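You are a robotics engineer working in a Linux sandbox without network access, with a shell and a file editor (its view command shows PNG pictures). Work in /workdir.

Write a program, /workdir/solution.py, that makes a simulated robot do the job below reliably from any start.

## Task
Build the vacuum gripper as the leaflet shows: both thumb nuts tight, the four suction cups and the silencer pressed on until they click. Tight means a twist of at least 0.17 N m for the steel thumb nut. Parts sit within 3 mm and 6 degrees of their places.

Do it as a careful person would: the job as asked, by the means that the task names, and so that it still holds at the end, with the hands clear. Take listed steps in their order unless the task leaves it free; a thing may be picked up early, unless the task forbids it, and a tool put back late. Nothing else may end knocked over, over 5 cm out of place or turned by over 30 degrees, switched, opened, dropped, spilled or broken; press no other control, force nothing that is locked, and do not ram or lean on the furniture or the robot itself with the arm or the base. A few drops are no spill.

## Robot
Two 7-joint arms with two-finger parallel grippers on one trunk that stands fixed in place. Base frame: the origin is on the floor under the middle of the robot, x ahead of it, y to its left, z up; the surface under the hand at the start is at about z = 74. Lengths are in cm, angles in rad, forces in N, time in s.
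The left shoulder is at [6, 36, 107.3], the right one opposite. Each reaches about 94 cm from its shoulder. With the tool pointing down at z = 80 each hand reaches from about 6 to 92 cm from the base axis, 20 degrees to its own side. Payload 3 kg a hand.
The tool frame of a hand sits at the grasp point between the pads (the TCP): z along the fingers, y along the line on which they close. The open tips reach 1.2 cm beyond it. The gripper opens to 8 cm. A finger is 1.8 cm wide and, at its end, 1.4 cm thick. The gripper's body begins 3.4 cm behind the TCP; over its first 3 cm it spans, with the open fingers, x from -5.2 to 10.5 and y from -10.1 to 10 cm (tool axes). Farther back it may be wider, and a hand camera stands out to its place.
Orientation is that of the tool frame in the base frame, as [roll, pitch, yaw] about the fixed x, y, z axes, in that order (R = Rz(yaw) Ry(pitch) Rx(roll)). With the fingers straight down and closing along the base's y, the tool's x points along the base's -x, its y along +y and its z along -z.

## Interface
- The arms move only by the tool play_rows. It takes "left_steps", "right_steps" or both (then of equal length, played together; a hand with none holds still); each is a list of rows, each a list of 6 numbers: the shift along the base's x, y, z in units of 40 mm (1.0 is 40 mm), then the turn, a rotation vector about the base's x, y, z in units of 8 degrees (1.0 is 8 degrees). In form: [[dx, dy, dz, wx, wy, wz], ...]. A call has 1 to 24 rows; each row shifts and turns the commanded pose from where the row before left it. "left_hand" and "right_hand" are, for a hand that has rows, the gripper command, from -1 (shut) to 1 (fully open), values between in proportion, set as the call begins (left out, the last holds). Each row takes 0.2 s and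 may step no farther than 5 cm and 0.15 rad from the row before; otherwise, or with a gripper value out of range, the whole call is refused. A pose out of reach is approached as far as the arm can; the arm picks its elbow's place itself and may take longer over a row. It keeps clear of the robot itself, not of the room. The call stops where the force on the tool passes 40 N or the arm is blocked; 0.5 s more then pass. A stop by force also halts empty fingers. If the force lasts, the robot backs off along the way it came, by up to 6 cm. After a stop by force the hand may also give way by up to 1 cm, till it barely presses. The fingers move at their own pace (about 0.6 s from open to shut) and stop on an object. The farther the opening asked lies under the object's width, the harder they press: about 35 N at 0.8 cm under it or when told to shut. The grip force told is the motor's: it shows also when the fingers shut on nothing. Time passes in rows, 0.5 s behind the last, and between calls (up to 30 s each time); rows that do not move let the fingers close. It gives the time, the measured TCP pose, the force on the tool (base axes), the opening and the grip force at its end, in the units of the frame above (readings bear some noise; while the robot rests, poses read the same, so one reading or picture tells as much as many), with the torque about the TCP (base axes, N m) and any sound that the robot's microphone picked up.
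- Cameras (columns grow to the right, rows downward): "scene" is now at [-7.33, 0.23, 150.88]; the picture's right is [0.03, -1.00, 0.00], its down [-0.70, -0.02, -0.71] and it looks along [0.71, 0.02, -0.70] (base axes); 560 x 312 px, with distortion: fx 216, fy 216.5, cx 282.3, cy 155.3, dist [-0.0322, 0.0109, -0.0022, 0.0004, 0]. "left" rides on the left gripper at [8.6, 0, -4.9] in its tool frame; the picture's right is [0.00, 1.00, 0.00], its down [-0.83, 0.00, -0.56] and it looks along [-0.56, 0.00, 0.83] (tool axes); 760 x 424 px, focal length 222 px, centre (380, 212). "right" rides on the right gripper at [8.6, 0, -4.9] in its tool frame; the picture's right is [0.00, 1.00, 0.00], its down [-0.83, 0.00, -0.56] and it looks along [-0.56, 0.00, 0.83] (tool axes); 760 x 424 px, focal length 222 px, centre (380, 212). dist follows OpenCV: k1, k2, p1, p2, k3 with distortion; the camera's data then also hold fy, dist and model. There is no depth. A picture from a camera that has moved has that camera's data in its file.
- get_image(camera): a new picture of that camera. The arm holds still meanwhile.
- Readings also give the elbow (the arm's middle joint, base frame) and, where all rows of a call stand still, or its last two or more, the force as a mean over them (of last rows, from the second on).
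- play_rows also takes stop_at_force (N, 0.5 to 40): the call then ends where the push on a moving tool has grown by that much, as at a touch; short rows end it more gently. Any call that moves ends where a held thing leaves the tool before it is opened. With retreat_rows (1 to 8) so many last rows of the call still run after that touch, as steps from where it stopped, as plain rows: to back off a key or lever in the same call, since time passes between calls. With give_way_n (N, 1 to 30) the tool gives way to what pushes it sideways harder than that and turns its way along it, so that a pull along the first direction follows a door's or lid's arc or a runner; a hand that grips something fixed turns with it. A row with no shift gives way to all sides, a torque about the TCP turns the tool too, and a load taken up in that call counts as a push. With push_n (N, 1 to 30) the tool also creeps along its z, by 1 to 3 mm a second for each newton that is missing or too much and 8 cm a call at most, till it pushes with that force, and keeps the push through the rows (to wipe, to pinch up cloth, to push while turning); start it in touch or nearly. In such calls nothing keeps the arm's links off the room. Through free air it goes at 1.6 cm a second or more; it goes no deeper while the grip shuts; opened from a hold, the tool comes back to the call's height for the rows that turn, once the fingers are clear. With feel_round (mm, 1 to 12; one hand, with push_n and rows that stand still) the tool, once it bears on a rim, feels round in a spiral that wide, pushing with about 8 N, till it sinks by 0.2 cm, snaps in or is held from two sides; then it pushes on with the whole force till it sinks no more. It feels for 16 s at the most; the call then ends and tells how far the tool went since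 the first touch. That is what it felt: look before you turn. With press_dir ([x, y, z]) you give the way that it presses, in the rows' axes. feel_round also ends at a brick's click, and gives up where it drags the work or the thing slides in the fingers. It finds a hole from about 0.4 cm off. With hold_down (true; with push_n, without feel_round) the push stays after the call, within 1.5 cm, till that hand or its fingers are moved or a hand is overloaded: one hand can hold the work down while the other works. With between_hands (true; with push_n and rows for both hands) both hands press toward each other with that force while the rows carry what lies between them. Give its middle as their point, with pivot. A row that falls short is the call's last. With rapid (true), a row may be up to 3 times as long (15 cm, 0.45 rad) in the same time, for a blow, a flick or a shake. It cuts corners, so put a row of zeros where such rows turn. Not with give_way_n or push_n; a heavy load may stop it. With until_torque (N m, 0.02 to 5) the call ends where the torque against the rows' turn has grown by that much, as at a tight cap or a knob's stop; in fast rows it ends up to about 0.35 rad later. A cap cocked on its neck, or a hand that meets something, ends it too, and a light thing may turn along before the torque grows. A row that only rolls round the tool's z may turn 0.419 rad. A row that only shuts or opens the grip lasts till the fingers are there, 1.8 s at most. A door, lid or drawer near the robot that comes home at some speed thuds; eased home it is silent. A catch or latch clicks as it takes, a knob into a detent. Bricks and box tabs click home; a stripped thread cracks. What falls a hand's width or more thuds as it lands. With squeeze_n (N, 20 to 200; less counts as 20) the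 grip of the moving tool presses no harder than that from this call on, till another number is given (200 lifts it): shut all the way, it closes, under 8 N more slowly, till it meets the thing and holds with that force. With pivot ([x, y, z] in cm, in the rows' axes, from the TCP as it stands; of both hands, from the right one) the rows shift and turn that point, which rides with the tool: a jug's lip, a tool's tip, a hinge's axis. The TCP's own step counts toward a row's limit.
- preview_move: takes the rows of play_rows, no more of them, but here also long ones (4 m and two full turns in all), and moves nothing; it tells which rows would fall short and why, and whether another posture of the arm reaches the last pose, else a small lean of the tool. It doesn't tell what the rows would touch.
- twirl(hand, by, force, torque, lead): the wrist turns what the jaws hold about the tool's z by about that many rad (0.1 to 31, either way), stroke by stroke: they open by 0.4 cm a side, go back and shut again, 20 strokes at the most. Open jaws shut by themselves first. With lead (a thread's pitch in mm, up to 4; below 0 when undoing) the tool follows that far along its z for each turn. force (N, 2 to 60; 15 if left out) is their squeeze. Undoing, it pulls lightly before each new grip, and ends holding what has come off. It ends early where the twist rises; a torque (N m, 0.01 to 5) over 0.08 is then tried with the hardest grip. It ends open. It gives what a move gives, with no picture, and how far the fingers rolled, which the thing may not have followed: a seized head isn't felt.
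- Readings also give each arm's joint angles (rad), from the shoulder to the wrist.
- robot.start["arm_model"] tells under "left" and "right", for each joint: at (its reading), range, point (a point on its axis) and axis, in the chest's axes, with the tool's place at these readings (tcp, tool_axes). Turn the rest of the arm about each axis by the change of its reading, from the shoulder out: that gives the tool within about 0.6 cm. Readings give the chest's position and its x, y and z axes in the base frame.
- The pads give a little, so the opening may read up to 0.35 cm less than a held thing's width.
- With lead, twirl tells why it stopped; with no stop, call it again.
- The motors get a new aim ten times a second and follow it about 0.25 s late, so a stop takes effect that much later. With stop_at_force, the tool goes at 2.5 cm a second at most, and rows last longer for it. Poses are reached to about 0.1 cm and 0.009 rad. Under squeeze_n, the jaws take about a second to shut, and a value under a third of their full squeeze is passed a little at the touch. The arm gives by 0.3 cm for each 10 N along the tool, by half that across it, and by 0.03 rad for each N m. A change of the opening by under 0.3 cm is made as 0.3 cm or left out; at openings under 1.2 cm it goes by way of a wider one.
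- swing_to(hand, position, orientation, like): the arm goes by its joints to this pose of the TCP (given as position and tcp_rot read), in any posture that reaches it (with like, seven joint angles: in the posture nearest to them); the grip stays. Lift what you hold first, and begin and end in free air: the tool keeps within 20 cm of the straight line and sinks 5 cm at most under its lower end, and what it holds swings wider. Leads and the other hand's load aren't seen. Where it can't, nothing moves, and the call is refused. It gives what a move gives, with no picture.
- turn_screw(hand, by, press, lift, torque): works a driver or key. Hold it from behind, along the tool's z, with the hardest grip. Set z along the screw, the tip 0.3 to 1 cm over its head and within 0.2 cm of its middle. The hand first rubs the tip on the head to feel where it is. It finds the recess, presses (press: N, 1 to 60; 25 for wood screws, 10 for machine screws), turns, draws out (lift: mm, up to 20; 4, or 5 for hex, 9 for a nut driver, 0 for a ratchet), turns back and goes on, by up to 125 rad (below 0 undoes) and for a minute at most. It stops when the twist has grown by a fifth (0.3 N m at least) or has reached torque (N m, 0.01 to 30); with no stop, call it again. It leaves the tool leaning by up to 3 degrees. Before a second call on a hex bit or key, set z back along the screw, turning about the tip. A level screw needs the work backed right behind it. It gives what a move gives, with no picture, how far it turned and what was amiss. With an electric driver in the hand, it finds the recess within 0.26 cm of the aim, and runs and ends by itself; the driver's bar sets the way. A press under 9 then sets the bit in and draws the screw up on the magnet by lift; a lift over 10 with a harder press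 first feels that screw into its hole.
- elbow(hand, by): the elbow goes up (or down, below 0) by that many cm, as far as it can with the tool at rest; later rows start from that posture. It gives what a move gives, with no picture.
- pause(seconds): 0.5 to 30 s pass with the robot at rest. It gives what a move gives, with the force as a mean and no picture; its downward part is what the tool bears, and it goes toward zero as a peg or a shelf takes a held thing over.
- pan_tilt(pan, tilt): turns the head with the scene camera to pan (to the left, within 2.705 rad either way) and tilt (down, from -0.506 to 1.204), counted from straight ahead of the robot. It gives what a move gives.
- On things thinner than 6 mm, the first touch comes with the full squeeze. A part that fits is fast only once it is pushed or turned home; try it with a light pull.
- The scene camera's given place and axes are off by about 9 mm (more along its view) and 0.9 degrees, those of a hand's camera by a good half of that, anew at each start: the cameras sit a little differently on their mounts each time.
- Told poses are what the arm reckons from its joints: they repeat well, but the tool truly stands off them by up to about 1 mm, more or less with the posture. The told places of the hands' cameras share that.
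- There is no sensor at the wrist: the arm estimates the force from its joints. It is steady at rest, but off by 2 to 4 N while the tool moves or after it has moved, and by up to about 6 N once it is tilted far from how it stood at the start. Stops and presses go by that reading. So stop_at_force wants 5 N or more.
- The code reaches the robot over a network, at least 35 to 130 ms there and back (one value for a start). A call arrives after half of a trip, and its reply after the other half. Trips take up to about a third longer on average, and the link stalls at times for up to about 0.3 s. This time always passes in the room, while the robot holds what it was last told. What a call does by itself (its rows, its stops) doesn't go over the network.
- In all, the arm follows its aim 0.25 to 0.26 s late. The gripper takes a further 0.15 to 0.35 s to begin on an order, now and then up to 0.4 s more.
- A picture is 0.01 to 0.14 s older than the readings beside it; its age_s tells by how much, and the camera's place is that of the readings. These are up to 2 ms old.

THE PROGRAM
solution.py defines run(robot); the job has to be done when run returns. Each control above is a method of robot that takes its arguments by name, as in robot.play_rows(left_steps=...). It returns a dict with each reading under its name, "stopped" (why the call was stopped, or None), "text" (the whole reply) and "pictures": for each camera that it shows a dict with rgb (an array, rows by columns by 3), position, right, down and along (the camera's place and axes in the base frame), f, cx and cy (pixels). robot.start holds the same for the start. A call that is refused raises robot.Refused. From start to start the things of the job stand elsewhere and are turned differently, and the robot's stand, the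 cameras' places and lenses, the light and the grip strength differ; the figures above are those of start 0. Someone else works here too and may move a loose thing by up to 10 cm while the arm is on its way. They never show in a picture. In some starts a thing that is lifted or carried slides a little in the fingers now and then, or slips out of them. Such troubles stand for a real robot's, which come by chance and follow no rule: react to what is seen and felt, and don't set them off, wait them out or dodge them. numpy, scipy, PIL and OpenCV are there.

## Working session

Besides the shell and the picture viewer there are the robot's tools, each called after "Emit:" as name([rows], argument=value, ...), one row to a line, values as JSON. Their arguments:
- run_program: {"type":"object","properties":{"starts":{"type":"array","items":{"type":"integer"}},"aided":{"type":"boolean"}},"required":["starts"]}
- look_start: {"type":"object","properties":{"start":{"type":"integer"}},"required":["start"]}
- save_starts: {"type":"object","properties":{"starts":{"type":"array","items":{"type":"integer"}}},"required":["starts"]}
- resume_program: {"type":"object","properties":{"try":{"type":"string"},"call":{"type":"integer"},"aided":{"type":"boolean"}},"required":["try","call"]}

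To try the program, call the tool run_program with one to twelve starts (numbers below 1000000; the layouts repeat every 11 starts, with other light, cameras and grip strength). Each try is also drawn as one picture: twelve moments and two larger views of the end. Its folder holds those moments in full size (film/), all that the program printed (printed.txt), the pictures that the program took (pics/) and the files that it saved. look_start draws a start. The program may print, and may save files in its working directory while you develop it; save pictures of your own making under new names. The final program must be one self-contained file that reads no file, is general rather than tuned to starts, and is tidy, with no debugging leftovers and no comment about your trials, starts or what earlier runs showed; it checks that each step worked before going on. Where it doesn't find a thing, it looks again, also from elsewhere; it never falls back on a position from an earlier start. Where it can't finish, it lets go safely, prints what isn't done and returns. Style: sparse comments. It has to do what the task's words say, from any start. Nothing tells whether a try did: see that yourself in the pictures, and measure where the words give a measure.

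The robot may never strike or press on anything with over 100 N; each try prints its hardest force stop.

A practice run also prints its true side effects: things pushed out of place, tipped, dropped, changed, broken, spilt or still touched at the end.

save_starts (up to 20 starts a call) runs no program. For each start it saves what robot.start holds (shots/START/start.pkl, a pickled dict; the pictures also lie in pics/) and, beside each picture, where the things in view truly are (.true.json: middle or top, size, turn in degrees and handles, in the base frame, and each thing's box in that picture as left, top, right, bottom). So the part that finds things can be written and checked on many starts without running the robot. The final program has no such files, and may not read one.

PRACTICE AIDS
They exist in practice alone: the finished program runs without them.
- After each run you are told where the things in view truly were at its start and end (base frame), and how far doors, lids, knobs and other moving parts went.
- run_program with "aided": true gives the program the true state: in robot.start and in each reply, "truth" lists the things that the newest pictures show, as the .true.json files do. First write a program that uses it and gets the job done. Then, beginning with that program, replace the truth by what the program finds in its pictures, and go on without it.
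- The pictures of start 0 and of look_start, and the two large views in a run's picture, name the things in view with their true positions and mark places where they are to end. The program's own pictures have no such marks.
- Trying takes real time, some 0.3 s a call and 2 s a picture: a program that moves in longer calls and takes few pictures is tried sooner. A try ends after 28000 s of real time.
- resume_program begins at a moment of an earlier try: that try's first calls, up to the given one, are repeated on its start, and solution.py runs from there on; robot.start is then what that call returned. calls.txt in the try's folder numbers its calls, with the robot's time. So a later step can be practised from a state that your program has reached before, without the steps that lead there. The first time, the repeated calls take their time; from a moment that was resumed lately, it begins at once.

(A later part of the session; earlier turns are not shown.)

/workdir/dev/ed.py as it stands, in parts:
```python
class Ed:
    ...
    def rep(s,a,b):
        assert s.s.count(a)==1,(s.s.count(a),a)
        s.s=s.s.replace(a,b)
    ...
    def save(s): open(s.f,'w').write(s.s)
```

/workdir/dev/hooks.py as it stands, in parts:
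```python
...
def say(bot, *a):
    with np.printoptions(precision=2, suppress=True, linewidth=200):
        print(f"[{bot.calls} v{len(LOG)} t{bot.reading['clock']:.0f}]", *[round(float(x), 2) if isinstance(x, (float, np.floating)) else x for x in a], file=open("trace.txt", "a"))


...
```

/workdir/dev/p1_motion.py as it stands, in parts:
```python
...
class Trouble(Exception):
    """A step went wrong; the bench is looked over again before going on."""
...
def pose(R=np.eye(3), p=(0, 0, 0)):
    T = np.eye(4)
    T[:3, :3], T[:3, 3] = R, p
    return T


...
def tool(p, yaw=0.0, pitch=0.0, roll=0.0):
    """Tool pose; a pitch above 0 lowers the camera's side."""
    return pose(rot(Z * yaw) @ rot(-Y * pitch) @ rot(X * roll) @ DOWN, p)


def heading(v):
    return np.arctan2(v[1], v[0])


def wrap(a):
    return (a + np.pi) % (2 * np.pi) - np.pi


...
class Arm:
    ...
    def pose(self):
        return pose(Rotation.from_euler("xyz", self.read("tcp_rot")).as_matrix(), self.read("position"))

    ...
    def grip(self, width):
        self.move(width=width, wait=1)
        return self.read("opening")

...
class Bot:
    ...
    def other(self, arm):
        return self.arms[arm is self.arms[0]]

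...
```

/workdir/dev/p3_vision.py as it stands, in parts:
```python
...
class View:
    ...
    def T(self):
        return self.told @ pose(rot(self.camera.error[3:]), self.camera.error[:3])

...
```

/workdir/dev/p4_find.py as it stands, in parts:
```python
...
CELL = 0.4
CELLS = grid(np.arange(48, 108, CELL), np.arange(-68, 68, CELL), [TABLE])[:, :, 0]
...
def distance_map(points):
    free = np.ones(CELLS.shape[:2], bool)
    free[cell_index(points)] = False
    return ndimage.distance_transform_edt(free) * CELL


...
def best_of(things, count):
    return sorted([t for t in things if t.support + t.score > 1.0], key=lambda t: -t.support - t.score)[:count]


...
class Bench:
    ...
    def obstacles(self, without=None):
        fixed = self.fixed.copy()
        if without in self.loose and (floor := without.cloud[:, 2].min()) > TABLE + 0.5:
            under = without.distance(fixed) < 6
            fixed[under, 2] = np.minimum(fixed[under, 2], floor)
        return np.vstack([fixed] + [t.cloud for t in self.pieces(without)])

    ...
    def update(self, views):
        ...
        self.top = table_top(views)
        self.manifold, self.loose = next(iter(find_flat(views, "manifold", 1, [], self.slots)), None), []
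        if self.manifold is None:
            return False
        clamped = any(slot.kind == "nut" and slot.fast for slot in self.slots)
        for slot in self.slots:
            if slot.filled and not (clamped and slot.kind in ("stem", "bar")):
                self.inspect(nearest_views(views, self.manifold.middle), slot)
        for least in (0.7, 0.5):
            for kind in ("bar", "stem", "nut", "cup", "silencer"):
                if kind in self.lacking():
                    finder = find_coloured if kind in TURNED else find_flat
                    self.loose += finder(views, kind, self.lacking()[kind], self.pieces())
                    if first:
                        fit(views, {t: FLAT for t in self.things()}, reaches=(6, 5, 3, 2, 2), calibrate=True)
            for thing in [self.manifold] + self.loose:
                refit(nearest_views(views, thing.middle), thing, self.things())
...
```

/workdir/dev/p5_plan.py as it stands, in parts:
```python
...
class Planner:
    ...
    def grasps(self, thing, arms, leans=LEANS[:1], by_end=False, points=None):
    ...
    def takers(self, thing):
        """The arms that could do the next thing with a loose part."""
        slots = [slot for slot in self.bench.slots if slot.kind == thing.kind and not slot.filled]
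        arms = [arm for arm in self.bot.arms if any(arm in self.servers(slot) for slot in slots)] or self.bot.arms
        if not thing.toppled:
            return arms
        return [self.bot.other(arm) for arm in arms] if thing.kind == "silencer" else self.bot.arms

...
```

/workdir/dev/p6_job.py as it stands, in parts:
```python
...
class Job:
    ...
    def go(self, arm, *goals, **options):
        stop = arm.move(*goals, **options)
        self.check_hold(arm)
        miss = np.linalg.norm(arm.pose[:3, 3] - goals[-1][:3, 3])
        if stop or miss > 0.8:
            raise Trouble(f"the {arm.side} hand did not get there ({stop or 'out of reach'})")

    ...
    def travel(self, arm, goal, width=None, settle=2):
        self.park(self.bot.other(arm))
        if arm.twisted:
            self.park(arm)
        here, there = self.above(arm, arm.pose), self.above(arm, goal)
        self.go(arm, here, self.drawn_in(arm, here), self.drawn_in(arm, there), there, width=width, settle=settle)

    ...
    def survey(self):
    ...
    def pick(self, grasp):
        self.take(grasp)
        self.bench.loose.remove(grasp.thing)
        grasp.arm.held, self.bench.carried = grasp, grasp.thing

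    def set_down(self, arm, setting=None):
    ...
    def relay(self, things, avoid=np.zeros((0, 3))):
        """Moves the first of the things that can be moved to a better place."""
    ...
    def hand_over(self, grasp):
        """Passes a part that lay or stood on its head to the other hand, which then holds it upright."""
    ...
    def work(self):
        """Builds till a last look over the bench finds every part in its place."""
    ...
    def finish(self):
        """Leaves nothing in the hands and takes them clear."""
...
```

```bash
cd /workdir/dev; cat p6_job.py
```

```text
# ---------------------------------------------------------------- the job

# Tool place (for the left hand), yaw and pitch of each picture; the second round is for what the first misses.
SURVEYS = [[((62, 17, 96), 0, 0), ((66, 19, 93), 0, 0.4), ((69, 24, 93), 1.5, 0), ((70, 20, 92), 0, -0.3),
            ((76, 19, 93), -1.5, 0), ((76, 18, 93), -3.0, -0.15)],
           [((72, 44, 94), -1.5, 0), ((68, 46, 94), 0.5, 0.2), ((60, 42, 92), 0.3, -0.3), ((60, 16, 90), -1.5, -0.1)]]
DEPTH = {"stem": 0.8, "bar": 3.5, "nut": 1.6, "cup": 0.9, "silencer": 1.2}
LEAD = 0.1
TIGHT = 0.19
NUT_GRIP = 1.7
IN_HAND = (0.2, 0.1, 0.06, 0.005, 0.03, 0.01)
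HANDED = (0.15, 0.1, 0.15, 0.005, 0.02, 0.01)


class Job:
    def __init__(self, robot):
        self.bot, self.bench = Bot(robot), Bench()
        self.plan = Planner(self.bot, self.bench)

    # ---- moving about

    def go(self, arm, *goals, **options):
        stop = arm.move(*goals, **options)
        self.check_hold(arm)
        miss = np.linalg.norm(arm.pose[:3, 3] - goals[-1][:3, 3])
        if stop or miss > 0.8:
            raise Trouble(f"the {arm.side} hand did not get there ({stop or 'out of reach'})")

    def check_hold(self, arm):
        if arm.held and arm.read("opening") < 0.4 * arm.held.width:
            kind, arm.held, self.bench.carried = arm.held.thing.kind, None, None
            raise Trouble(f"the {kind} slipped out of the fingers")

    def above(self, arm, T):
        """The pose over T at which the hand and its load clear everything on the bench."""
        low = min(apply(T, corners(hand_boxes(arm.width)))[:, 2].min(), arm.wrist(T)[0][2] - WRIST)
        if arm.held:
            low = min(low, apply(T @ arm.held.hold, arm.held.thing.shape.cloud)[:, 2].min())
        tallest = max([t.cloud[:, 2].max() for t in self.bench.pieces()] if self.bench.manifold else [TABLE + 7])
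        return shifted(T, Z * max(max(tallest + 1.4, TABLE + 6.2) - low, 0))

    @staticmethod
    def drawn_in(arm, T):
        """The pose near T at which the hand has room to turn."""
        out = (T[:3, 3] - arm.shoulder) * [1, 1, 0]
        return shifted(T, -unit(out) * max(np.linalg.norm(out) - 79, 0))

    def travel(self, arm, goal, width=None, settle=2):
        self.park(self.bot.other(arm))
        if arm.twisted:
            self.park(arm)
        here, there = self.above(arm, arm.pose), self.above(arm, goal)
        self.go(arm, here, self.drawn_in(arm, here), self.drawn_in(arm, there), there, width=width, settle=settle)

    def park(self, arm):
        if not arm.parked:
            here = self.above(arm, arm.pose)
            if arm.move(here, self.drawn_in(arm, here), arm.rest):
                raise Trouble(f"the {arm.side} hand was stopped on its way back")
        if arm.twisted or not arm.parked:
            say(self.bot, "swing", arm.side, arm.pose[:3, 3], np.array(arm.read("joint angles")))  #dbg
            arm.swing_to(arm.rest)
        self.check_hold(arm)

    def survey(self):
        bot, views = self.bot, []
        for arm in bot.arms:
            if arm.pose[2, 3] < TABLE + 16 or arm.pose[1, 3] * arm.out < 15 or arm.twisted:
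                self.park(arm)
        for stations in SURVEYS:
            for (x, y, z), yaw, pitch in stations:
                if bot.play({a: a.route(tool((x, y * a.out, z), yaw * a.out, pitch), settle=2) for a in bot.arms}):
                    raise Trouble("a hand was stopped on its way to look")
                views += [arm.look() for arm in bot.arms]
            for arm in bot.arms:
                self.check_hold(arm)
            if self.bench.update(views):
                break
        show(self)  #dbg
        if self.bench.manifold is None:
            raise Trouble("the manifold was not found")

    # ---- taking and leaving

    def take(self, grasp, slot=None):
        """Looks at a thing from above, lowers the open fingers round it and shuts them."""
        arm, thing = grasp.arm, grasp.thing
        self.travel(arm, grasp.T, grasp.opening)
        before = thing.T
        refit([arm.look()], thing, self.bench.loose if thing.slots else self.bench.pieces(slot))
        say(self.bot, "take", thing.kind, arm.side, thing.middle, "seen", thing.support, thing.T[:3, 3] - before[:3, 3], grasp.T[:3, 2])  #dbg
        if thing.support < 0.5:
            raise Trouble(f"the {thing.kind} is not where it was")
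        goal = thing.T @ inv(grasp.hold)
        self.go(arm, at_height(goal, arm.pose[2, 3]), goal, stop_at_force=10)
        actual = inv(arm.pose) @ thing.T
        self.shut(grasp)
        grasp.hold[[0, 2], 3] = actual[[0, 2], 3]

    def shut(self, grasp):
        opening = grasp.arm.grip(0)
        say(self.bot, "  opening", opening, grasp.arm.read("ft_force"))  #dbg
        if grasp.thing.astray and opening > 0.35:
            grasp.width = opening
        if not 0.45 * grasp.width < opening < grasp.width + 0.4:
            grasp.arm.grip(max(grasp.opening, opening + 0.8))
            raise Trouble(f"the fingers did not close on the {grasp.thing.kind}")

    def pick(self, grasp):
        self.take(grasp)
        self.bench.loose.remove(grasp.thing)
        grasp.arm.held, self.bench.carried = grasp, grasp.thing

    def set_down(self, arm, setting=None):
        grasp, thing = arm.held, arm.held.thing
        setting = setting or self.plan.spot(grasp)
        if setting is None:
            raise Trouble(f"there is no free place for the {thing.kind}")
        goal = setting.thing.T @ inv(grasp.hold)
        self.travel(arm, goal, settle=0)
        self.go(arm, shifted(goal, 2.5 * Z))
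        stop = arm.move(shifted(goal, -0.03 * Z), step=0.4, stop_at_force=7)
        self.check_hold(arm)
        say(self.bot, "set down", stop and "STOP", arm.pose[:3, 3] - goal[:3, 3], arm.read("ft_force"), goal[:3, 3])  #dbg
        if arm.pose[2, 3] > goal[2, 3] + 1.0 and not (grasp.balked or thing.astray):
            grasp.balked = True
            raise Trouble(f"the {thing.kind} did not get down to the table")
        thing.T = shifted(setting.thing.T, (arm.pose - goal)[:3, 3] * [1, 1, 0])
        arm.held = self.bench.carried = None
        self.bench.loose.append(thing)
        arm.grip(grasp.opening + 1.2 * thing.astray)
        if thing.astray or grasp.balked:
            self.survey()

    def relay(self, things, avoid=np.zeros((0, 3))):
        """Moves the first of the things that can be moved to a better place."""
        for thing in things:
            if thing.moves < 3 and (found := self.plan.relay(thing, avoid)):
                thing.moves += 1
                self.pick(found[0])
                self.set_down(found[0].arm, found[1])
                return True
        return False

    def hand_over(self, grasp):
        """Passes a part that lay or stood on its head to the other hand, which then holds it upright."""
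        giver, taker, thing = grasp.arm, self.bot.other(grasp.arm), grasp.thing
        here = self.drawn_in(giver, at_height(giver.pose, 93))
        self.go(giver, at_height(giver.pose, 93), here)
        for A, B in self.plan.meetings(grasp)[:12]:
            if self.bot.can_play(giver, giver.route(A)):
                self.go(giver, A, settle=1)
                if self.bot.can_play(taker, taker.route(backed(B, 9), B)):
                    break
        else:
            raise Trouble(f"the hands cannot meet to turn the {thing.kind} up")
        say(self.bot, "hand over", A[:3, 2], B[:3, 2], A[:3, 1], A[:3, 3])  #dbg
        second = Grasp(taker, giver.pose @ inv(A) @ B, GRIPS[thing.kind][1], thing=thing)
        second.hold = inv(B) @ A @ grasp.hold
        self.go(taker, backed(second.T, 9), backed(second.T, 4), width=second.opening + 0.6, settle=1)
        try:
            taker.look()  #dbg
            self.go(taker, second.T, stop_at_force=8)
            self.check_hold(giver)
            taker.trim(second.T)
            self.shut(second)
            giver.held, taker.held, thing.T = None, second, np.eye(4)
            giver.grip(grasp.opening + 0.6)
        finally:
            empty = giver if taker.held else taker
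            empty.move(backed(empty.pose, 9))
            self.park(empty)
        self.check_hold(taker)

    def haul(self):
        """Pulls the manifold nearer, once its way is clear."""
        found = self.plan.haul()
        if not found:
            raise Trouble("the manifold cannot be brought within reach")
        grasp, shift, swept, blocking = found
        say(self.bot, "haul", shift, [t.kind for t in blocking])  #dbg
        if blocking:
            if not self.relay(blocking, swept):
                raise Trouble("the manifold's way cannot be cleared")
            return
        self.take(grasp)
        try:
            self.go(grasp.arm, shifted(grasp.arm.pose, shift), stop_at_force=20)
        finally:
            grasp.arm.grip(grasp.opening)
        self.survey()

    # ---- mounting

    def sight(self, arm, slot):
        """The tool pose that seats the held part, from one picture of both it and the manifold."""
        bench, grasp, view = self.bench, arm.held, arm.look()
        shape = squashed(arm.read("opening")) if slot.kind == "cup" else None
        part = Thing(slot.kind, view.hand @ grasp.hold, shape)
        if shape:
            part.T = part.T @ pose(rot(Z * (heading(grasp.hold[1]) - np.pi / 2)))
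        refit([view], bench.manifold, bench.loose + [part])
        if bench.manifold.support < 0.45:
            raise Trouble("the manifold is not where it was")
        kept = part.at(part.T)
        fit([view], {kept: np.zeros(6)}, bench.things(), reaches=(2,))
        fit([view], {part: HANDED if slot.kind == "silencer" else IN_HAND}, bench.things(), reaches=(8, 6, 4, 3, 2, 2), axes=view.hand[:3, :3])
        d = inv(view.hand) @ part.T  #dbg
        say(self.bot, "  sight", bench.manifold.support, kept.support, part.support, "in hand", d[:3, 3] - grasp.hold[:3, 3], rotvec(d[:3, :3] @ grasp.hold[:3, :3].T))  #dbg
        held, seat = kept.T, bench.seat(slot)
        if part.support > max(kept.support, 0.45):
            slid = np.linalg.norm(part.middle - kept.middle) > 0.25
            held = part.T if slid else shifted(part.T, (kept.middle - part.middle) / 2)
        if slot.kind != "bar":
            seat = pose(rot(swing(held[:3, 2], Z)) @ held[:3, :3], seat[:3, 3])
        elif seat[:3, 0] @ held[:3, 0] < 0:
            seat = seat @ pose(rot(Z * np.pi))
        return seat @ inv(held) @ view.hand

    def insert(self, arm, goal):
        """Lowers the held part to the goal, feeling for the hole if it lands on a rim."""
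        reaches = [2, 4]
        for _ in range(6):
            arm.move(at_height(arm.pose, goal[2, 3] - 0.04), step=0.3, stop_at_force=7)
            height = arm.pose[2, 3]
            say(self.bot, "  insert", self.bot.reading['stopped'] and "STOP", arm.pose[:3, 3] - goal[:3, 3], arm.read("ft_force"))  #dbg
            if height > goal[2, 3] + 0.3:
                arm.shift(-0.4 * Z, step=0.2)
                say(self.bot, "  leant", arm.pose[:3, 3] - goal[:3, 3], arm.read("ft_force"))  #dbg
            self.check_hold(arm)
            if arm.pose[2, 3] < goal[2, 3] + 0.35:
                return True
            if arm.pose[2, 3] > height - 0.25:
                if not reaches:
                    break
                arm.move(wait=3, push_n=8, feel_round=reaches.pop(0))
                say(self.bot, "  felt", arm.pose[:3, 3] - goal[:3, 3], arm.read("ft_force"), self.bot.reading["text"].split("clock")[0])  #dbg
                arm.shift(0.3 * Z)
        return False

    def mount(self, arm):
        seating = self.plan.seating(arm.held, self.bench.next_slots())
        if seating is None:
            return self.set_down(arm)
        setting, slot = seating
        self.travel(arm, setting.T)
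        goal = self.sight(arm, slot)
        hover = shifted(goal, Z * (DEPTH[slot.kind] + 0.6))
        self.go(arm, at_height(goal, arm.pose[2, 3]), hover, step=2, settle=2)
        goal = self.sight(arm, slot)
        arm.trim(at_height(goal, arm.pose[2, 3]))
        self.bot.sounds = ""
        if not self.insert(arm, shifted(goal, Z * CATCH[slot.kind])):
            arm.move(at_height(arm.pose, hover[2, 3]), step=0.5)
            raise Trouble(f"the {slot.kind} did not go in")
        grasp, slot.filled, slot.proud = arm.held, True, CATCH[slot.kind]
        arm.held = self.bench.carried = None
        self.fasten(grasp, slot)

    def refasten(self, slot):
        part, points = slot.part(self.bench.manifold), self.bench.obstacles(slot)
        grasp = next(self.plan.grasps(part, self.plan.servers(slot), points=points), None)
        if grasp is None:
            raise Trouble(f"the {slot.kind} cannot be gripped where it sits")
        self.take(grasp, slot)
        self.bot.sounds = ""
        if slot.kind == "bar":
            self.insert(grasp.arm, shifted(grasp.arm.pose, -slot.proud * Z))
        self.fasten(grasp, slot)

    def fasten(self, grasp, slot):
        """Makes the gripped part fast, lets go and looks whether it sits."""
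        arm, bench = grasp.arm, self.bench
        try:
            if slot.kind == "nut":
                slot.fast = self.tighten(grasp, slot)
            else:
                slot.fast = slot.kind in ("stem", "bar") or self.press(arm)
        finally:
            arm.grip(grasp.opening)
        slot.proud *= not slot.fast
        there = shifted(bench.manifold.T, ((arm.pose @ grasp.hold)[:3, 3] - bench.seat(slot)[:3, 3]) * [1, 1, 0])
        angles = np.r_[0, -0.07, 0.07, -0.07 * np.arange(2, 24)] if slot.kind == "nut" else (0, -0.05, 0.05)
        self.go(arm, self.above(arm, arm.pose), settle=1)
        view = arm.look()
        refit([view], bench.manifold, bench.loose, starts=[turned(there, Z * a, arm.pose[:3, 3]) for a in angles])
        if bench.manifold.support < 0.45:
            raise Trouble("the manifold has shifted")
        bench.inspect([view], slot)
        say(self.bot, "  sits", slot.filled, slot.fast, *self.bench.seen, "spin", heading((bench.manifold.T @ inv(there))[:, 0]))  #dbg
        if not slot.fast:
            raise Trouble(f"the {slot.kind} does not sit as it should")

    def press(self, arm):
        """Pushes harder and harder, giving way sideways, till the part clicks."""
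        force, sunk, stop = np.zeros(3), 0.0, None
        while "snap" not in self.bot.sounds and not stop and sunk < 3.6:
            step = 0.4 if force[2] < 24 else 0.25
            stop = arm.shift(0.015 * force * [1, 1, 0] - step * Z, step=0.15)
            force, sunk = np.array(arm.read("ft_force")), sunk + step
            say(self.bot, "  press", sunk, arm.pose[:3, 3], force, self.bot.sounds, stop)  #dbg
        arm.shift(Z * max(0.06 * force[2], 0.01), step=0.4)
        return "snap" in self.bot.sounds

    def tighten(self, grasp, slot):
        """Runs a nut down in long strokes, turns it on in small steps till it holds the twist, and pulls it up."""
        arm, slot.proud = grasp.arm, max(slot.proud, 0)
        centre = at_height(arm.pose, self.bench.seat(slot)[2, 3] + NUT_GRIP)[:3, 3]
        free, idle = slot.proud - (0.0 if slot.proud == CATCH["nut"] else LEAD), []

        def regrip(angle):
            arm.grip(grasp.opening)
            idle.append(arm.read("ft_torque")[2])
            start = tool(centre + max(slot.proud, 0) * Z, heading(-arm.pose[:, 0]))
            start = turned(start, Z * max(min(angle + 1.5, arm.stroke) - arm.stroke_left(start), 0), centre)
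            self.go(arm, start)
            idle.append(arm.read("ft_torque")[2])
            return arm.stroke_left(start)

        for _ in range(24):
            angle = np.clip(2 * np.pi * free / LEAD - 0.15, 0, arm.stroke)
            before = regrip(angle)
            felt = self.turn_nut(grasp, angle, np.mean(idle[-12:]))
            sunk = LEAD * (before - arm.stroke_left(arm.pose)) / (2 * np.pi)
            slot.proud, free = slot.proud - sunk, free - sunk
            say(self.bot, "  stroke", 6 - slot.proud / LEAD, "twist", felt, arm.read("ft_force"))  #dbg
            if felt > TIGHT or slot.proud < -LEAD:
                break
        for _ in range(2 * (felt > TIGHT)):
            regrip(0)
            arm.twist(0.45, 0.3, step=0.1)
            say(self.bot, "  pulled up", arm.read("ft_torque")[2] - np.mean(idle[-12:]), arm.read("ft_force"), arm.pose[2, 3])  #dbg
            arm.shift(0.2 * Z)
        return felt > TIGHT

    def turn_nut(self, grasp, free, idle):
        """Turns by the free angle or, near the seat, step by step; returns the twist that the nut held."""
        arm, felt = grasp.arm, []
        stop = arm.twist(free, 0.08) if free > 0.3 else arm.twist(0.1, 0.3)
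        while free <= 0.3 and not stop and len(felt) < 14 and sum(t > TIGHT + 0.03 for t in felt) < 3:
            stop = arm.move(turned(arm.pose, -0.08 * Z, arm.pose[:3, 3]), settle=2)
            felt.append(arm.read("ft_torque")[2] - idle)
        if stop or arm.read("opening") < 0.8 * grasp.width:
            raise Trouble("the fingers lost the nut")
        if felt:
            arm.shift(0.3 * Z)
        if felt: say(self.bot, "  felt twist", idle, np.array(felt))  #dbg
        return sorted(felt)[-3] if felt else 0.0

    # ---- the order of the work

    def step(self):
        """Does the next thing that brings the gripper nearer to being built."""
        bench, plan, slots = self.bench, self.plan, self.bench.next_slots()
        for arm in self.bot.arms:
            if arm.held:
                ready = arm.held.thing.kind == slots[0].kind == "silencer" and arm.held.thing.upright
                return self.mount(arm) if ready else self.set_down(arm)
        if self.relay([thing for thing in bench.loose if thing.astray]):
            return None
        if not all(plan.servers(slot) for slot in bench.slots if not slot.fast):
            return self.haul()
        for slot in slots:
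            if slot.filled:
                return self.refasten(slot)
        if not any(slot.filled for slot in bench.slots) and self.relay(filter(plan.walled_in, bench.loose)):
            return None
        parts = [thing for thing in bench.loose if thing.kind == slots[0].kind]
        strays = [thing for thing in bench.loose if bench.manifold.distance(thing.cloud).min() < 0.2]
        if self.relay([thing for thing in strays if thing not in parts]):
            return None
        parts = [thing for thing in strays if thing in parts] or parts
        if not parts:
            raise Trouble(f"no {slots[0].kind} was found")
        if grasp := plan.direct(parts, slots):
            self.pick(grasp)
            return self.mount(grasp.arm)
        for part in parts:
            if part.toppled and not part.astray and (grasp := next(plan.grasps(part, plan.takers(part), by_end=True), None)):
                self.pick(grasp)
                return self.hand_over(grasp)
        near = [t for t in bench.loose if t not in parts and min(p.distance(t.cloud).min() for p in parts) < 9]
        if not self.relay(parts + near):
            for part in parts:
                part.astray = True
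            if not self.relay(parts):
                raise Trouble(f"no way was found to take a {slots[0].kind}")
        return None

    def work(self):
        """Builds till a last look over the bench finds every part in its place."""
        self.survey()
        for _ in range(80):
            if not self.bench.next_slots():
                return
            self.step()
            if not self.bench.next_slots():
                self.survey()
        raise Trouble("the work is getting nowhere")

    def let_go(self, arm):
        try:
            self.set_down(arm)
        except Trouble:
            if arm.held:
                arm.move(at_height(arm.pose, TABLE + TIP), step=0.5, stop_at_force=7)
                arm.grip(arm.held.opening)
                arm.held = None

    def finish(self):
        """Leaves nothing in the hands and takes them clear."""
        for arm in sorted(self.bot.arms, key=lambda a: a.held is None):
            try:
                if arm.held:
                    self.let_go(arm)
                self.park(arm)
            except (Trouble, self.bot.robot.Refused) as trouble:
                print(f"The {arm.side} hand could not be taken clear:", trouble)


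def run(robot):
    job = Job(robot)
    for _ in range(12):
        try:
            job.work()
            break
        except (Trouble, robot.Refused) as trouble:
            print("Looking again:", trouble)
            say(job.bot, "TROUBLE", trouble)  #dbg
            job.plan.variety += 0.15
    job.finish()
    for slot in job.bench.slots:
        if not slot.fast:
            print(f"Not done: a {slot.kind} is not {'fast' if slot.filled else 'mounted'}")
```

```bash
cd /workdir/dev; cat hooks.py x_drop.py t6.py build.py ed.py tr.sh nuts.py vw.py
```

```text
import pickle, time
LOG = []
JOBS = []


def STATE():
    if not JOBS or JOBS[0].bench.manifold is None: return None
    b = JOBS[0].bench
    return dict(manifold=b.manifold.T, loose=[(t.kind, t.T) for t in b.loose], slots=[(s.filled, s.fast) for s in b.slots], truth=JOBS[0].bot.reading.get('truth'))


T0 = time.time()


def keep(view, picture, arm):
    LOG.append(dict(side=arm.side, pic=picture, pose=arm.pose, opening=arm.read("opening"), error=arm.camera.error.copy(),
                    table=arm.camera.table, clock=arm.bot.reading["clock"], call=arm.bot.calls, held=arm.held and arm.held.thing.kind,
                    hold=arm.held and arm.held.hold.copy(), state=STATE()))
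    pickle.dump(LOG[-1], open(f"view{len(LOG):03d}.pkl", "wb"))
    arm.bot.calls += 1


def noted(bot):
    bot.calls += 1
    r = bot.reading
    keys = ("position", "joint angles", "elbow", "ft_force", "ft_torque", "opening")
    pickle.dump(dict(call=bot.calls, clock=r["clock"], real=time.time() - T0, text=r["text"], **{f"{s}_{k}": r.get(f"{s}_{k}") for s in SIDES for k in keys + ("tcp_rot",)}), open("calls.pkl", "ab"))
    odd = [line for line in r["text"].split("\n") if any(w in line for w in ("short", "heard", "blocked", "left the", "clear of"))]
    if odd: say(bot, "  text", " | ".join(odd)[:330])


Bot.calls = 0


def say(bot, *a):
    with np.printoptions(precision=2, suppress=True, linewidth=200):
        print(f"[{bot.calls} v{len(LOG)} t{bot.reading['clock']:.0f}]", *[round(float(x), 2) if isinstance(x, (float, np.floating)) else x for x in a], file=open("trace.txt", "a"))


def show(job):
    JOBS[:] = [job]
    b = job.bench
    say(job.bot, "survey", b.manifold and b.manifold.T[:2, 3], b.manifold and np.degrees(heading(b.manifold.T[:, 0])), b.manifold and b.manifold.support, "lacking", b.lacking(),
        " ".join(f"{t.kind[:3]}{t.middle[:2].round(1).tolist()}{'' if t.upright else 'L'}{'!' * t.astray}:{t.support:.2f}" for t in b.loose))
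_mount = Job.mount
SEEN = {}


def _drop_mount(self, arm):
    kind = arm.held.thing.kind
    SEEN[kind] = SEEN.get(kind, 0) + 1
    if "rng" not in SEEN:
        SEEN["rng"] = np.random.default_rng(int(abs(self.bench.first_things[0].T[1, 3]) * 7))
        SEEN["when"] = {"stem": 3, "bar": SEEN["rng"].integers(1, 3), "nut": SEEN["rng"].integers(1, 3), "cup": 3, "silencer": 1}
    rng = SEEN["rng"]
    seating = self.plan.seating(arm.held, self.bench.next_slots())
    if SEEN[kind] != SEEN["when"][kind] or seating is None:
        return _mount(self, arm)
    target = apply(self.bench.manifold.T, (rng.uniform(-4, 4), rng.uniform(-2, 2), 0))
    low = self.bench.fixed[(self.bench.fixed[:, 2] < 76) & (self.bench.fixed[:, 0] < 86)]
    low = low[arm.gets_to(low + 6 * Z, 4)]
    where = "manifold"
    if rng.random() < 0.3 and len(low) > 30:
        target, where = low[rng.integers(len(low))], "holder"
    T = seating[0].T
    T = shifted(T, (target - T[:3, 3]) * [1, 1, 0])
    T = turned(T, T[:3, 0] * 0.9 * (kind == "bar") * 0.3 + T[:3, 1] * (0.3 * (kind != "bar")), T[:3, 3])
    self.travel(arm, T)
    say(self.bot, "FORCED DROP", kind, where, arm.pose[:3, 3])
    arm.grip(5)
    arm.grip(0)
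    self.check_hold(arm)


Job.mount = _drop_mount
_show = show


def show(job):
    _show(job)
    for t in job.bench.loose:
        if t.astray:
            say(job.bot, "   astray", t.kind, t.middle, t.axis, t.T[:3, 2], t.support)
from vw import *
def test(run,a,n,kind,hide=None,drop=None):
    vs,b,l=getviews(run,a,a+n-1); _,b,_=getview(run,a+n)
    v0,_,_=getviews(run,1,12); _,b0,_=getview(run,13)
    if b0.manifold is None: _,b0,_=getview(run,21)
    for v in v0: v.camera=vs[v0.index(v)%2].camera
    table_top(vs); table_top(v0)
    if hide is not None:
        s=b.slots[hide]; s.filled=False; print('  true',apply(b.seat(s),SHAPES[kind].middle))
    if drop: b.loose=[t for t in b.loose if not drop(t)]
    t0=time.time(); S=Search(vs,kind,b.pieces(),unexplained(masked(v0,kind,b0.pieces()),kind)); t=(S.find(0.5) or [None])[0]
    print(run,kind,'%.0fs'%(time.time()-t0),t and (t.middle,t.T[:3,2],round(t.support,2),round(float(t.score),2),t.astray))
    print('    ',' '.join(f"{x.middle.round(1)}{x.score:.2f}/{x.support:.2f}" for x in S.tried[:4]),flush=True)
    return vs,b,t
if __name__=='__main__':
    C=[('020_start6',30,20,'bar'),('021_start8',41,12,'nut',6),('021_start3',57,12,'nut',6),('021_start5',43,12,'nut',6),('021_start8',41,12,'nut'),
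      ('018_start6',14,12,'stem',None,lambda t:t.kind=='stem' and not t.upright),('021_start8',41,12,'nut',None,lambda t:t.kind=='nut'),('021_start8',41,12,'silencer',None,lambda t:t.kind=='silencer'),('021_start8',41,12,'cup',None,lambda t:t.kind=='cup' and not t.upright)]
    C+=[('022_start15',162,12,'silencer'),('022_start9',137,12,'nut',None,lambda t:t.kind=='nut'),('022_start10',121,12,'nut',None,lambda t:t.kind=='nut'),('022_start15',98,12,'nut',None,lambda t:t.kind=='nut'),('022_start17',103,12,'nut',None,lambda t:t.kind=='nut'),('022_start10',86,12,'bar',None,lambda t:t.kind=='bar'),('022_start15',22,12,'stem',None,lambda t:t.kind=='stem' and t.middle[2]>76.3),('021_start3',57,12,'silencer'),('022_start15',136,12,'cup',None,lambda t:t.kind=='cup' and not t.upright)]
    for c in [c for c in C if len(sys.argv)<3 or c[3]==sys.argv[2]][int(sys.argv[1])::4]:
        if len(c)==5:
            _,b,_=getview(c[0],c[1]+c[2]); c=c[:4]+([k for k in (6,7) if b.slots[k].filled][0],)
        test(*c)
import sys,glob,os
mode=sys.argv[1]
parts=[open(f).read() for f in sorted(glob.glob('/workdir/dev/p[1-6]_*.py'))]
s=''.join(parts)
if mode=='final': s=''.join(l for l in s.splitlines(True) if '#dbg' not in l)
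else:
    s+=open('/workdir/dev/hooks.py').read()
    for f in sys.argv[2:]: s+='\n\n'+open(f).read()
compile(s,'solution.py','exec')
open('/workdir/solution.py','w').write(s); print(len(s.splitlines()),'lines')
class Ed:
    def __init__(s,f): s.f=f; s.s=open(f).read()
    def rep(s,a,b):
        assert s.s.count(a)==1,(s.s.count(a),a)
        s.s=s.s.replace(a,b)
    def span(s,a,b,new):
        i=s.s.index(a); j=s.s.index(b,i+1) if b else len(s.s); s.s=s.s[:i]+new+s.s[j:]
    def save(s): open(s.f,'w').write(s.s)
#!/bin/bash
# condensed trace
grep -v "  opening\|  sight" /workdir/runs/$1/trace.txt | sed 's/^\[\([0-9]*\) /[\1,/; s/ \[ *-*0\. *-*0\. *-1\. *\]$//' | cut -c1-${2:-150} | awk '/stroke/{printf "%s/%s ", $4,$6; next} /press/{if($0~/snap/) print; next} {print}'
import pickle,sys,glob,numpy as np
for run in sys.argv[1:]:
    fs=sorted(glob.glob(f'/workdir/runs/{run}/view*.pkl')); L=[pickle.load(open(f,'rb')) for f in fs]
    for k,l in enumerate(L):
        if not l['state'] or not l['state']['truth']: continue
        prev=L[k-1]['held']=='nut' and l['held']!='nut'; nxt=l['held']=='nut' and k+1<len(L) and L[k+1]['held']!='nut'
        if prev or nxt or (k>1 and L[k-2]['held']=='nut' and L[k-1]['held']!='nut'):
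            t=l['state']['truth']; print(run,k+1,l['side'],l['held'],[ (x['centre'],x['yaw']) for x in t if 'nut' in x['name'] or 'manif' in x['name']], 'hand yaw %.0f'%np.degrees(np.arctan2(-l['pose'][1,0],-l['pose'][0,0])))
from lib import *
def getview(run,k):
    l=pickle.load(open(f'/workdir/runs/{run}/view{k:03d}.pkl','rb')); c=Camera(); c.error=l['error']; c.table=l['table']
    v=View(l['pic'],c,l['pose'],l['opening']); b=Bench(); st=l['state']
    if st:
        b.manifold=Thing('manifold',st['manifold'],slots=b.slots); b.loose=[Thing(*x) for x in st['loose']]
        for s,(f,g) in zip(b.slots,st['slots']): s.filled,s.fast=f,g
    return v,b,l
def over(v,things,box=None,k=1):
    im=(255*(np.clip(v.image,0,255)/255)**.75).astype('u1')
    x0,y0,x1,y1=box or (0,0,760,424); im=cv2.resize(im[y0:y1,x0:x1],None,fx=k,fy=k,interpolation=cv2.INTER_CUBIC)
    for t in things:
        for p in v.outline(t,things)[1]: cv2.circle(im,tuple(((p-[x0,y0]+.5)*k).astype(int)),1,(255,0,255),-1)
    return im
if __name__=='__main__':
    run=sys.argv[1]; ims=[]
    for k in map(int,sys.argv[2:]):
        v,b,l=getview(run,k); th=b.pieces() if b.manifold else []
        if l['held']: th.append(Thing(l['held'],v.hand@l['hold']))
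        ims.append(over(v,th))
    mont(ims,2,'vw')
def getviews(run,k0,k1):
    cams={}; vs=[]
    for k in range(k0,k1+1):
        l=pickle.load(open(f'/workdir/runs/{run}/view{k:03d}.pkl','rb')); c=cams.setdefault(l['side'],Camera()); c.error=l['error']; c.table=l['table']
        vs.append(View(l['pic'],c,l['pose'],l['opening']))
    b=Bench(); st=l['state']
    if st:
        b.manifold=Thing('manifold',st['manifold'],slots=b.slots); b.loose=[Thing(*x) for x in st['loose']]
        for s,(f,g) in zip(b.slots,st['slots']): s.filled,s.fast=f,g
    return vs,b,l
```

```bash
cd /workdir/dev; cp -r /workdir/dev /workdir/dev_bak7; python - <<'E'
from ed import Ed
e=Ed('p4_find.py')
e.rep("t.support + t.score > 1.0], key","t.support + t.score > 0.95], key")
e.rep("for least in (0.7, 0.5):","for least in (0.7, 0.4):")
e.save()
e=Ed('p6_job.py')
e.rep("if thing.support < 0.5:\n            raise Trouble(f\"the {thing.kind} is not","if thing.support < (0.3 if thing.astray else 0.5):\n            raise Trouble(f\"the {thing.kind} is not")
e.save()
E
sed -i 's/S.find(0.5)/S.find(0.4)/' t6.py
cat > x_flip.py <<'E'
def _work(self):
    bench, plan = self.bench, self.plan
    self.survey()
    for k in range(8):
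        nuts = [t for t in bench.loose if t.kind == "nut"]
        if self.relay([t for t in nuts if t.astray]):
            continue
        part = next((t for t in nuts if t.toppled), None)
        if part:
            grasp = next(plan.grasps(part, plan.takers(part), by_end=True), None)
            if grasp is None:
                self.relay([part]); continue
            self.pick(grasp)
            self.hand_over(grasp)
            taker = self.bot.other(grasp.arm)
            self.set_down(taker)
            self.survey()
            return
        grasp = next((g for t in nuts for g in plan.grasps(t, self.bot.arms, [(0.15, 0)])
                      if abs(wrap(heading(-g.T[:, 0]) - heading(g.T[:3, 3] - g.arm.shoulder))) < 0.7), None)
        if grasp is None:
            self.relay(nuts); continue
        self.pick(grasp)
        arm = grasp.arm
        gap = np.minimum(distance_map(bench.obstacles()), ndimage.distance_transform_edt(bench.top) * CELL - 3)
        gap[(CELLS[..., 1] * arm.out < 15) | (CELLS[..., 1] * arm.out > 45) | (CELLS[..., 0] > 78)] = 0
        cell = CELLS[np.unravel_index(gap.argmax(), gap.shape)]
        self.travel(arm, tool(cell + 14 * Z))
        self.go(arm, tool(cell + 14 * Z, 0, -1.75), tool(cell + 12 * Z, 0, -1.75))
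        say(self.bot, "FORCED DROP", arm.pose[:3, 3])
        arm.grip(5); arm.held = bench.carried = None
        self.go(arm, tool(cell + 20 * Z))
        self.survey()


Job.work = _work


def run(robot):
    job = Job(robot)
    for _ in range(2):
        try:
            job.work()
            break
        except (Trouble, robot.Refused) as trouble:
            print("Looking again:", trouble)
            say(job.bot, "TROUBLE", trouble)
    job.finish()
_show = show


def show(job):
    _show(job)
    for t in job.bench.loose:
        if t.kind == "nut":
            say(job.bot, "   nut", t.astray, t.middle, t.T[:3, 2], t.support)
E
export OMP_NUM_THREADS=1
python build.py dev x_flip.py
for k in 0 1 2 3; do python t6.py $k > /tmp/t6_$k.txt 2>&1 & done; wait; cat /tmp/t6_?.txt | grep -v "^     " | cut -c1-170
```

```text
1875 lines
020_start6 bar 75s (array([70.72, 15.78, 75.25]), array([-0.4 , -0.91, -0.02]), np.float64(0.79), 0.71, True)
021_start8 nut 81s None
021_start8 cup 32s (array([ 68.63, -22.15,  74.96]), array([-0.98, -0.02,  0.21]), np.float64(0.89), 0.78, False)
022_start15 nut 52s (array([59.78, -5.7 , 77.  ]), array([ 0.74, -0.25,  0.62]), np.float64(0.82), 0.48, True)
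021_start3 silencer 17s None
  true [68.28 -1.62 77.5 ]
021_start8 nut 67s (array([68.31, -1.62, 77.49]), array([-0.03,  0.01,  1.  ]), np.float64(0.8), 0.48, True)
018_start6 stem 38s (array([72.58, 10.45, 76.52]), array([-0.99,  0.07, -0.09]), np.float64(0.82), 0.39, True)
022_start15 silencer 58s (array([59.72, -6.2 , 77.64]), array([-0.36, -0.29, -0.88]), np.float64(0.47), 0.75, True)
022_start17 nut 63s (array([69.38, 10.69, 76.61]), array([-0.02, -0.01, -1.  ]), np.float64(0.82), 0.63, True)
022_start15 cup 17s (array([ 64.07, -24.59,  74.96]), array([-0.55, -0.81,  0.21]), np.float64(0.93), 0.81, False)
  true [62.82 -2.22 77.5 ]
021_start3 nut 66s (array([62.84, -2.23, 77.47]), array([-0.02,  0.02,  1.  ]), np.float64(0.87), 0.56, True)
021_start8 nut 61s (array([ 65.62, -22.48,  74.7 ]), array([0., 0., 1.]), np.float64(0.98), 0.73, False)
022_start9 nut 66s (array([72.02,  3.2 , 74.7 ]), array([-0.,  0., -1.]), np.float64(0.86), 0.61, False)
022_start10 bar 38s (array([76.25, 11.64, 76.32]), array([ 0.02, -0.01,  1.  ]), np.float64(0.9), 0.65, True)
  true [ 81.16 -17.87  77.5 ]
021_start5 nut 68s (array([ 81.18, -17.88,  77.45]), array([0.  , 0.02, 1.  ]), np.float64(0.96), 0.64, True)
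021_start8 silencer 37s (array([86.7 , 10.51, 74.75]), array([ 0.03, -1.  ,  0.  ]), np.float64(0.81), 0.54, False)
022_start10 nut 69s (array([82.21, 41.53, 75.34]), array([-0.19, -0.98, -0.01]), np.float64(0.84), 0.34, True)
022_start15 stem 45s (array([64.04,  0.1 , 76.37]), array([ 0.99, -0.06, -0.15]), np.float64(0.65), 0.35, True)
```

Emit:
run_program(starts=[9,10,12,14], aided=true)

```text
start 9: the program ran to its end; ended at 115 s after 56 calls; force stops 0; side effects: none; picture: runs/023_start9/film.png
truly, at the start (base frame, cm): gripper manifold middle [81.8, -11.4, 76.2], turned 178.0 degrees; brass cup stem middle [63.7, -8.2, 76.1], turned 17.0 degrees; brass cup stem middle [70.8, -24.2, 76.1], turned 175.0 degrees; brass cup stem middle [83.0, 10.7, 76.1], turned -102.0 degrees; brass cup stem middle [66.0, -2.5, 76.1], turned 173.0 degrees; clamp bar middle [64.7, -17.9, 74.5], turned 81.0 degrees; clamp bar middle [64.2, 1.3, 74.5], turned -2.0 degrees; suction cup middle [61.4, -34.7, 75.1], turned 109.0 degrees; suction cup middle [63.0, -39.4, 75.1], turned 114.0 degrees; suction cup middle [70.2, -10.9, 75.1], turned 0.0 degrees; suction cup middle [86.3, -21.7, 75.1], turned 160.0 degrees; steel thumb nut middle [75.2, -27.7, 74.7], turned 161.0 degrees; steel thumb nut middle [71.4, -20.0, 74.7], turned 33.0 degrees; silencer cartridge middle [81.0, -52.6, 74.7], turned -119.0 degrees; silencer block middle [67.0, -32.0, 74.9], turned -90.0 degrees; cup board middle [80.5, -39.0, 74.7], turned -90.0 degrees
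truly, at the end (base frame, cm): gripper manifold middle [81.8, -11.4, 76.2], turned 178.0 degrees; brass cup stem middle [63.7, -8.2, 76.1], turned 17.0 degrees; brass cup stem middle [70.8, -24.2, 76.1], turned 175.0 degrees; brass cup stem middle [83.0, 10.7, 76.1], turned -102.0 degrees; brass cup stem middle [66.0, -2.5, 76.1], turned 173.0 degrees; clamp bar middle [64.7, -17.9, 74.5], turned 81.0 degrees; clamp bar middle [64.2, 1.3, 74.5], turned -2.0 degrees; suction cup middle [61.4, -34.7, 75.1], turned 109.0 degrees; suction cup middle [63.0, -39.4, 75.1], turned 114.0 degrees; suction cup middle [70.2, -10.9, 75.1], turned 0.0 degrees; suction cup middle [86.3, -21.7, 75.1], turned 160.0 degrees; steel thumb nut middle [69.0, 8.4, 74.7], turned -172.0 degrees; steel thumb nut middle [76.2, -18.0, 74.7], turned 160.0 degrees; silencer cartridge middle [81.0, -52.6, 74.7], turned -119.0 degrees; silencer block middle [67.0, -32.0, 74.9], turned -90.0 degrees; cup board middle [80.5, -39.0, 74.7], turned -90.0 degrees
Looking again: the right hand did not get there (out of reach)
Looking again: the right hand did not get there (out of reach)

start 10: the program ran to its end; ended at 140 s after 65 calls; force stops 0; side effects: none; picture: runs/023_start10/film.png
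truly, at the start (base frame, cm): gripper manifold middle [78.8, 13.5, 76.2], turned -110.0 degrees; brass cup stem middle [68.9, 32.7, 76.1], turned -18.0 degrees; brass cup stem middle [58.0, 30.3, 76.1], turned 46.0 degrees; brass cup stem middle [67.7, 21.3, 76.1], turned -172.0 degrees; brass cup stem middle [64.0, 4.2, 76.1], turned -160.0 degrees; clamp bar middle [73.1, 38.6, 74.5], turned -6.0 degrees; clamp bar middle [61.4, 21.0, 74.5], turned -107.0 degrees; suction cup middle [85.2, 0.4, 75.1], turned 168.0 degrees; suction cup middle [63.5, -20.1, 75.1], turned 172.0 degrees; suction cup middle [80.9, -20.4, 75.1], turned 132.0 degrees; suction cup middle [75.5, 1.2, 75.1], turned 31.0 degrees; steel thumb nut middle [89.3, 10.3, 74.7], turned 111.0 degrees; steel thumb nut middle [63.8, -10.9, 74.7], turned 148.0 degrees; silencer cartridge middle [63.0, 12.4, 74.7], turned -80.0 degrees; silencer block middle [67.0, -2.0, 74.9], turned -90.0 degrees; cup board middle [80.5, -9.0, 74.7], turned -90.0 degrees
truly, at the end (base frame, cm): gripper manifold middle [78.8, 13.5, 76.2], turned -110.0 degrees; clamp bar middle [73.1, 38.6, 74.5], turned -6.0 degrees; clamp bar middle [61.4, 21.0, 74.5], turned -107.0 degrees; suction cup middle [85.2, 0.4, 75.1], turned 168.0 degrees; suction cup middle [63.5, -20.1, 75.1], turned 172.0 degrees; suction cup middle [80.9, -20.4, 75.1], turned 132.0 degrees; suction cup middle [75.5, 1.2, 75.1], turned 31.0 degrees; steel thumb nut middle [68.3, -8.4, 74.7], turned 126.0 degrees; stem block middle [82.0, 31.0, 74.7], turned -90.0 degrees
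Looking again: the left hand did not get there (out of reach)
Looking again: the left hand did not get there (out of reach)

start 12: the program ran to its end; ended at 118 s after 55 calls; force stops 0; side effects: none; picture: runs/023_start12/film.png
truly, at the start (base frame, cm): gripper manifold middle [80.4, 6.4, 76.2], turned -95.0 degrees; brass cup stem middle [86.9, 39.6, 76.1], turned 48.0 degrees; brass cup stem middle [64.8, 12.3, 76.1], turned 97.0 degrees; brass cup stem middle [73.5, 20.8, 76.1], turned 49.0 degrees; brass cup stem middle [62.5, 17.1, 76.1], turned 173.0 degrees; clamp bar middle [59.8, 41.7, 74.5], turned -91.0 degrees; clamp bar middle [65.1, 37.7, 74.5], turned -78.0 degrees; suction cup middle [67.5, 16.3, 75.1], turned 42.0 degrees; suction cup middle [64.7, -18.1, 75.1], turned -76.0 degrees; suction cup middle [65.8, 3.1, 75.1], turned -166.0 degrees; suction cup middle [60.5, -5.2, 75.1], turned -22.0 degrees; steel thumb nut middle [69.5, 28.0, 74.7], turned -128.0 degrees; steel thumb nut middle [89.3, -20.3, 74.7], turned 95.0 degrees; silencer cartridge middle [86.9, 21.0, 74.7], turned -175.0 degrees; silencer block middle [67.0, -2.0, 74.9], turned -90.0 degrees; stem block middle [82.0, 31.0, 74.7], turned -90.0 degrees
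truly, at the end (base frame, cm): gripper manifold middle [80.4, 6.4, 76.2], turned -95.0 degrees; brass cup stem middle [86.9, 39.6, 76.1], turned 48.0 degrees; brass cup stem middle [64.8, 12.3, 76.1], turned 97.0 degrees; brass cup stem middle [73.5, 20.8, 76.1], turned 49.0 degrees; brass cup stem middle [62.5, 17.1, 76.1], turned 173.0 degrees; clamp bar middle [59.8, 41.7, 74.5], turned -91.0 degrees; clamp bar middle [65.1, 37.7, 74.5], turned -78.0 degrees; suction cup middle [67.5, 16.3, 75.1], turned 42.0 degrees; suction cup middle [64.7, -18.1, 75.1], turned -76.0 degrees; suction cup middle [65.8, 3.1, 75.1], turned -166.0 degrees; suction cup middle [60.5, -5.2, 75.1], turned -22.0 degrees; steel thumb nut middle [68.5, -8.8, 74.7], turned -156.0 degrees; steel thumb nut middle [89.3, -20.3, 74.7], turned 95.0 degrees; silencer cartridge middle [86.9, 21.0, 74.7], turned -175.0 degrees; stem block middle [82.0, 31.0, 74.7], turned -90.0 degrees
Looking again: the fingers did not close on the nut
Looking again: the left hand did not get there (out of reach)

start 14: the program ran to its end; ended at 110 s after 51 calls; force stops 0; side effects: none; picture: runs/023_start14/film.png
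truly, at the start (base frame, cm): gripper manifold middle [73.0, 0.2, 76.2], turned -4.0 degrees; brass cup stem middle [90.2, 5.9, 76.1], turned 20.0 degrees; brass cup stem middle [68.8, -13.9, 76.1], turned 17.0 degrees; brass cup stem middle [74.4, 17.3, 76.1], turned 9.0 degrees; brass cup stem middle [85.1, -9.9, 76.1], turned -63.0 degrees; clamp bar middle [61.8, 15.3, 74.5], turned -49.0 degrees; clamp bar middle [59.2, 0.9, 74.5], turned 83.0 degrees; suction cup middle [64.7, -9.9, 75.1], turned -159.0 degrees; suction cup middle [66.0, -27.6, 75.1], turned -160.0 degrees; suction cup middle [80.2, -10.2, 75.1], turned -174.0 degrees; suction cup middle [89.9, -8.7, 75.1], turned 54.0 degrees; steel thumb nut middle [86.3, -37.7, 74.7], turned 17.0 degrees; steel thumb nut middle [74.1, -15.5, 74.7], turned 176.0 degrees; silencer cartridge middle [79.4, -14.8, 74.7], turned 12.0 degrees; silencer block middle [67.0, -22.0, 74.9], turned -90.0 degrees; cup board middle [80.5, -29.0, 74.7], turned -90.0 degrees
truly, at the end (base frame, cm): gripper manifold middle [73.0, 0.2, 76.2], turned -4.0 degrees; brass cup stem middle [90.2, 5.9, 76.1], turned 20.0 degrees; brass cup stem middle [68.8, -13.9, 76.1], turned 17.0 degrees; brass cup stem middle [74.4, 17.3, 76.1], turned 9.0 degrees; brass cup stem middle [85.1, -9.9, 76.1], turned -63.0 degrees; clamp bar middle [61.8, 15.3, 74.5], turned -49.0 degrees; clamp bar middle [59.2, 0.9, 74.5], turned 83.0 degrees; suction cup middle [64.7, -9.9, 75.1], turned -159.0 degrees; suction cup middle [66.0, -27.6, 75.1], turned -160.0 degrees; suction cup middle [80.2, -10.2, 75.1], turned -174.0 degrees; suction cup middle [89.9, -8.7, 75.1], turned 54.0 degrees; steel thumb nut middle [86.4, -37.7, 74.7],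 turned 14.0 degrees; steel thumb nut middle [76.4, -18.0, 74.7], turned -26.0 degrees; silencer cartridge middle [79.4, -14.8, 74.7], turned 12.0 degrees; silencer block middle [67.0, -22.0, 74.9], turned -90.0 degrees; cup board middle [80.5, -29.0, 74.7], turned -90.0 degrees
Looking again: the right hand did not get there (out of reach)
Looking again: the nut slipped out of the fingers
```

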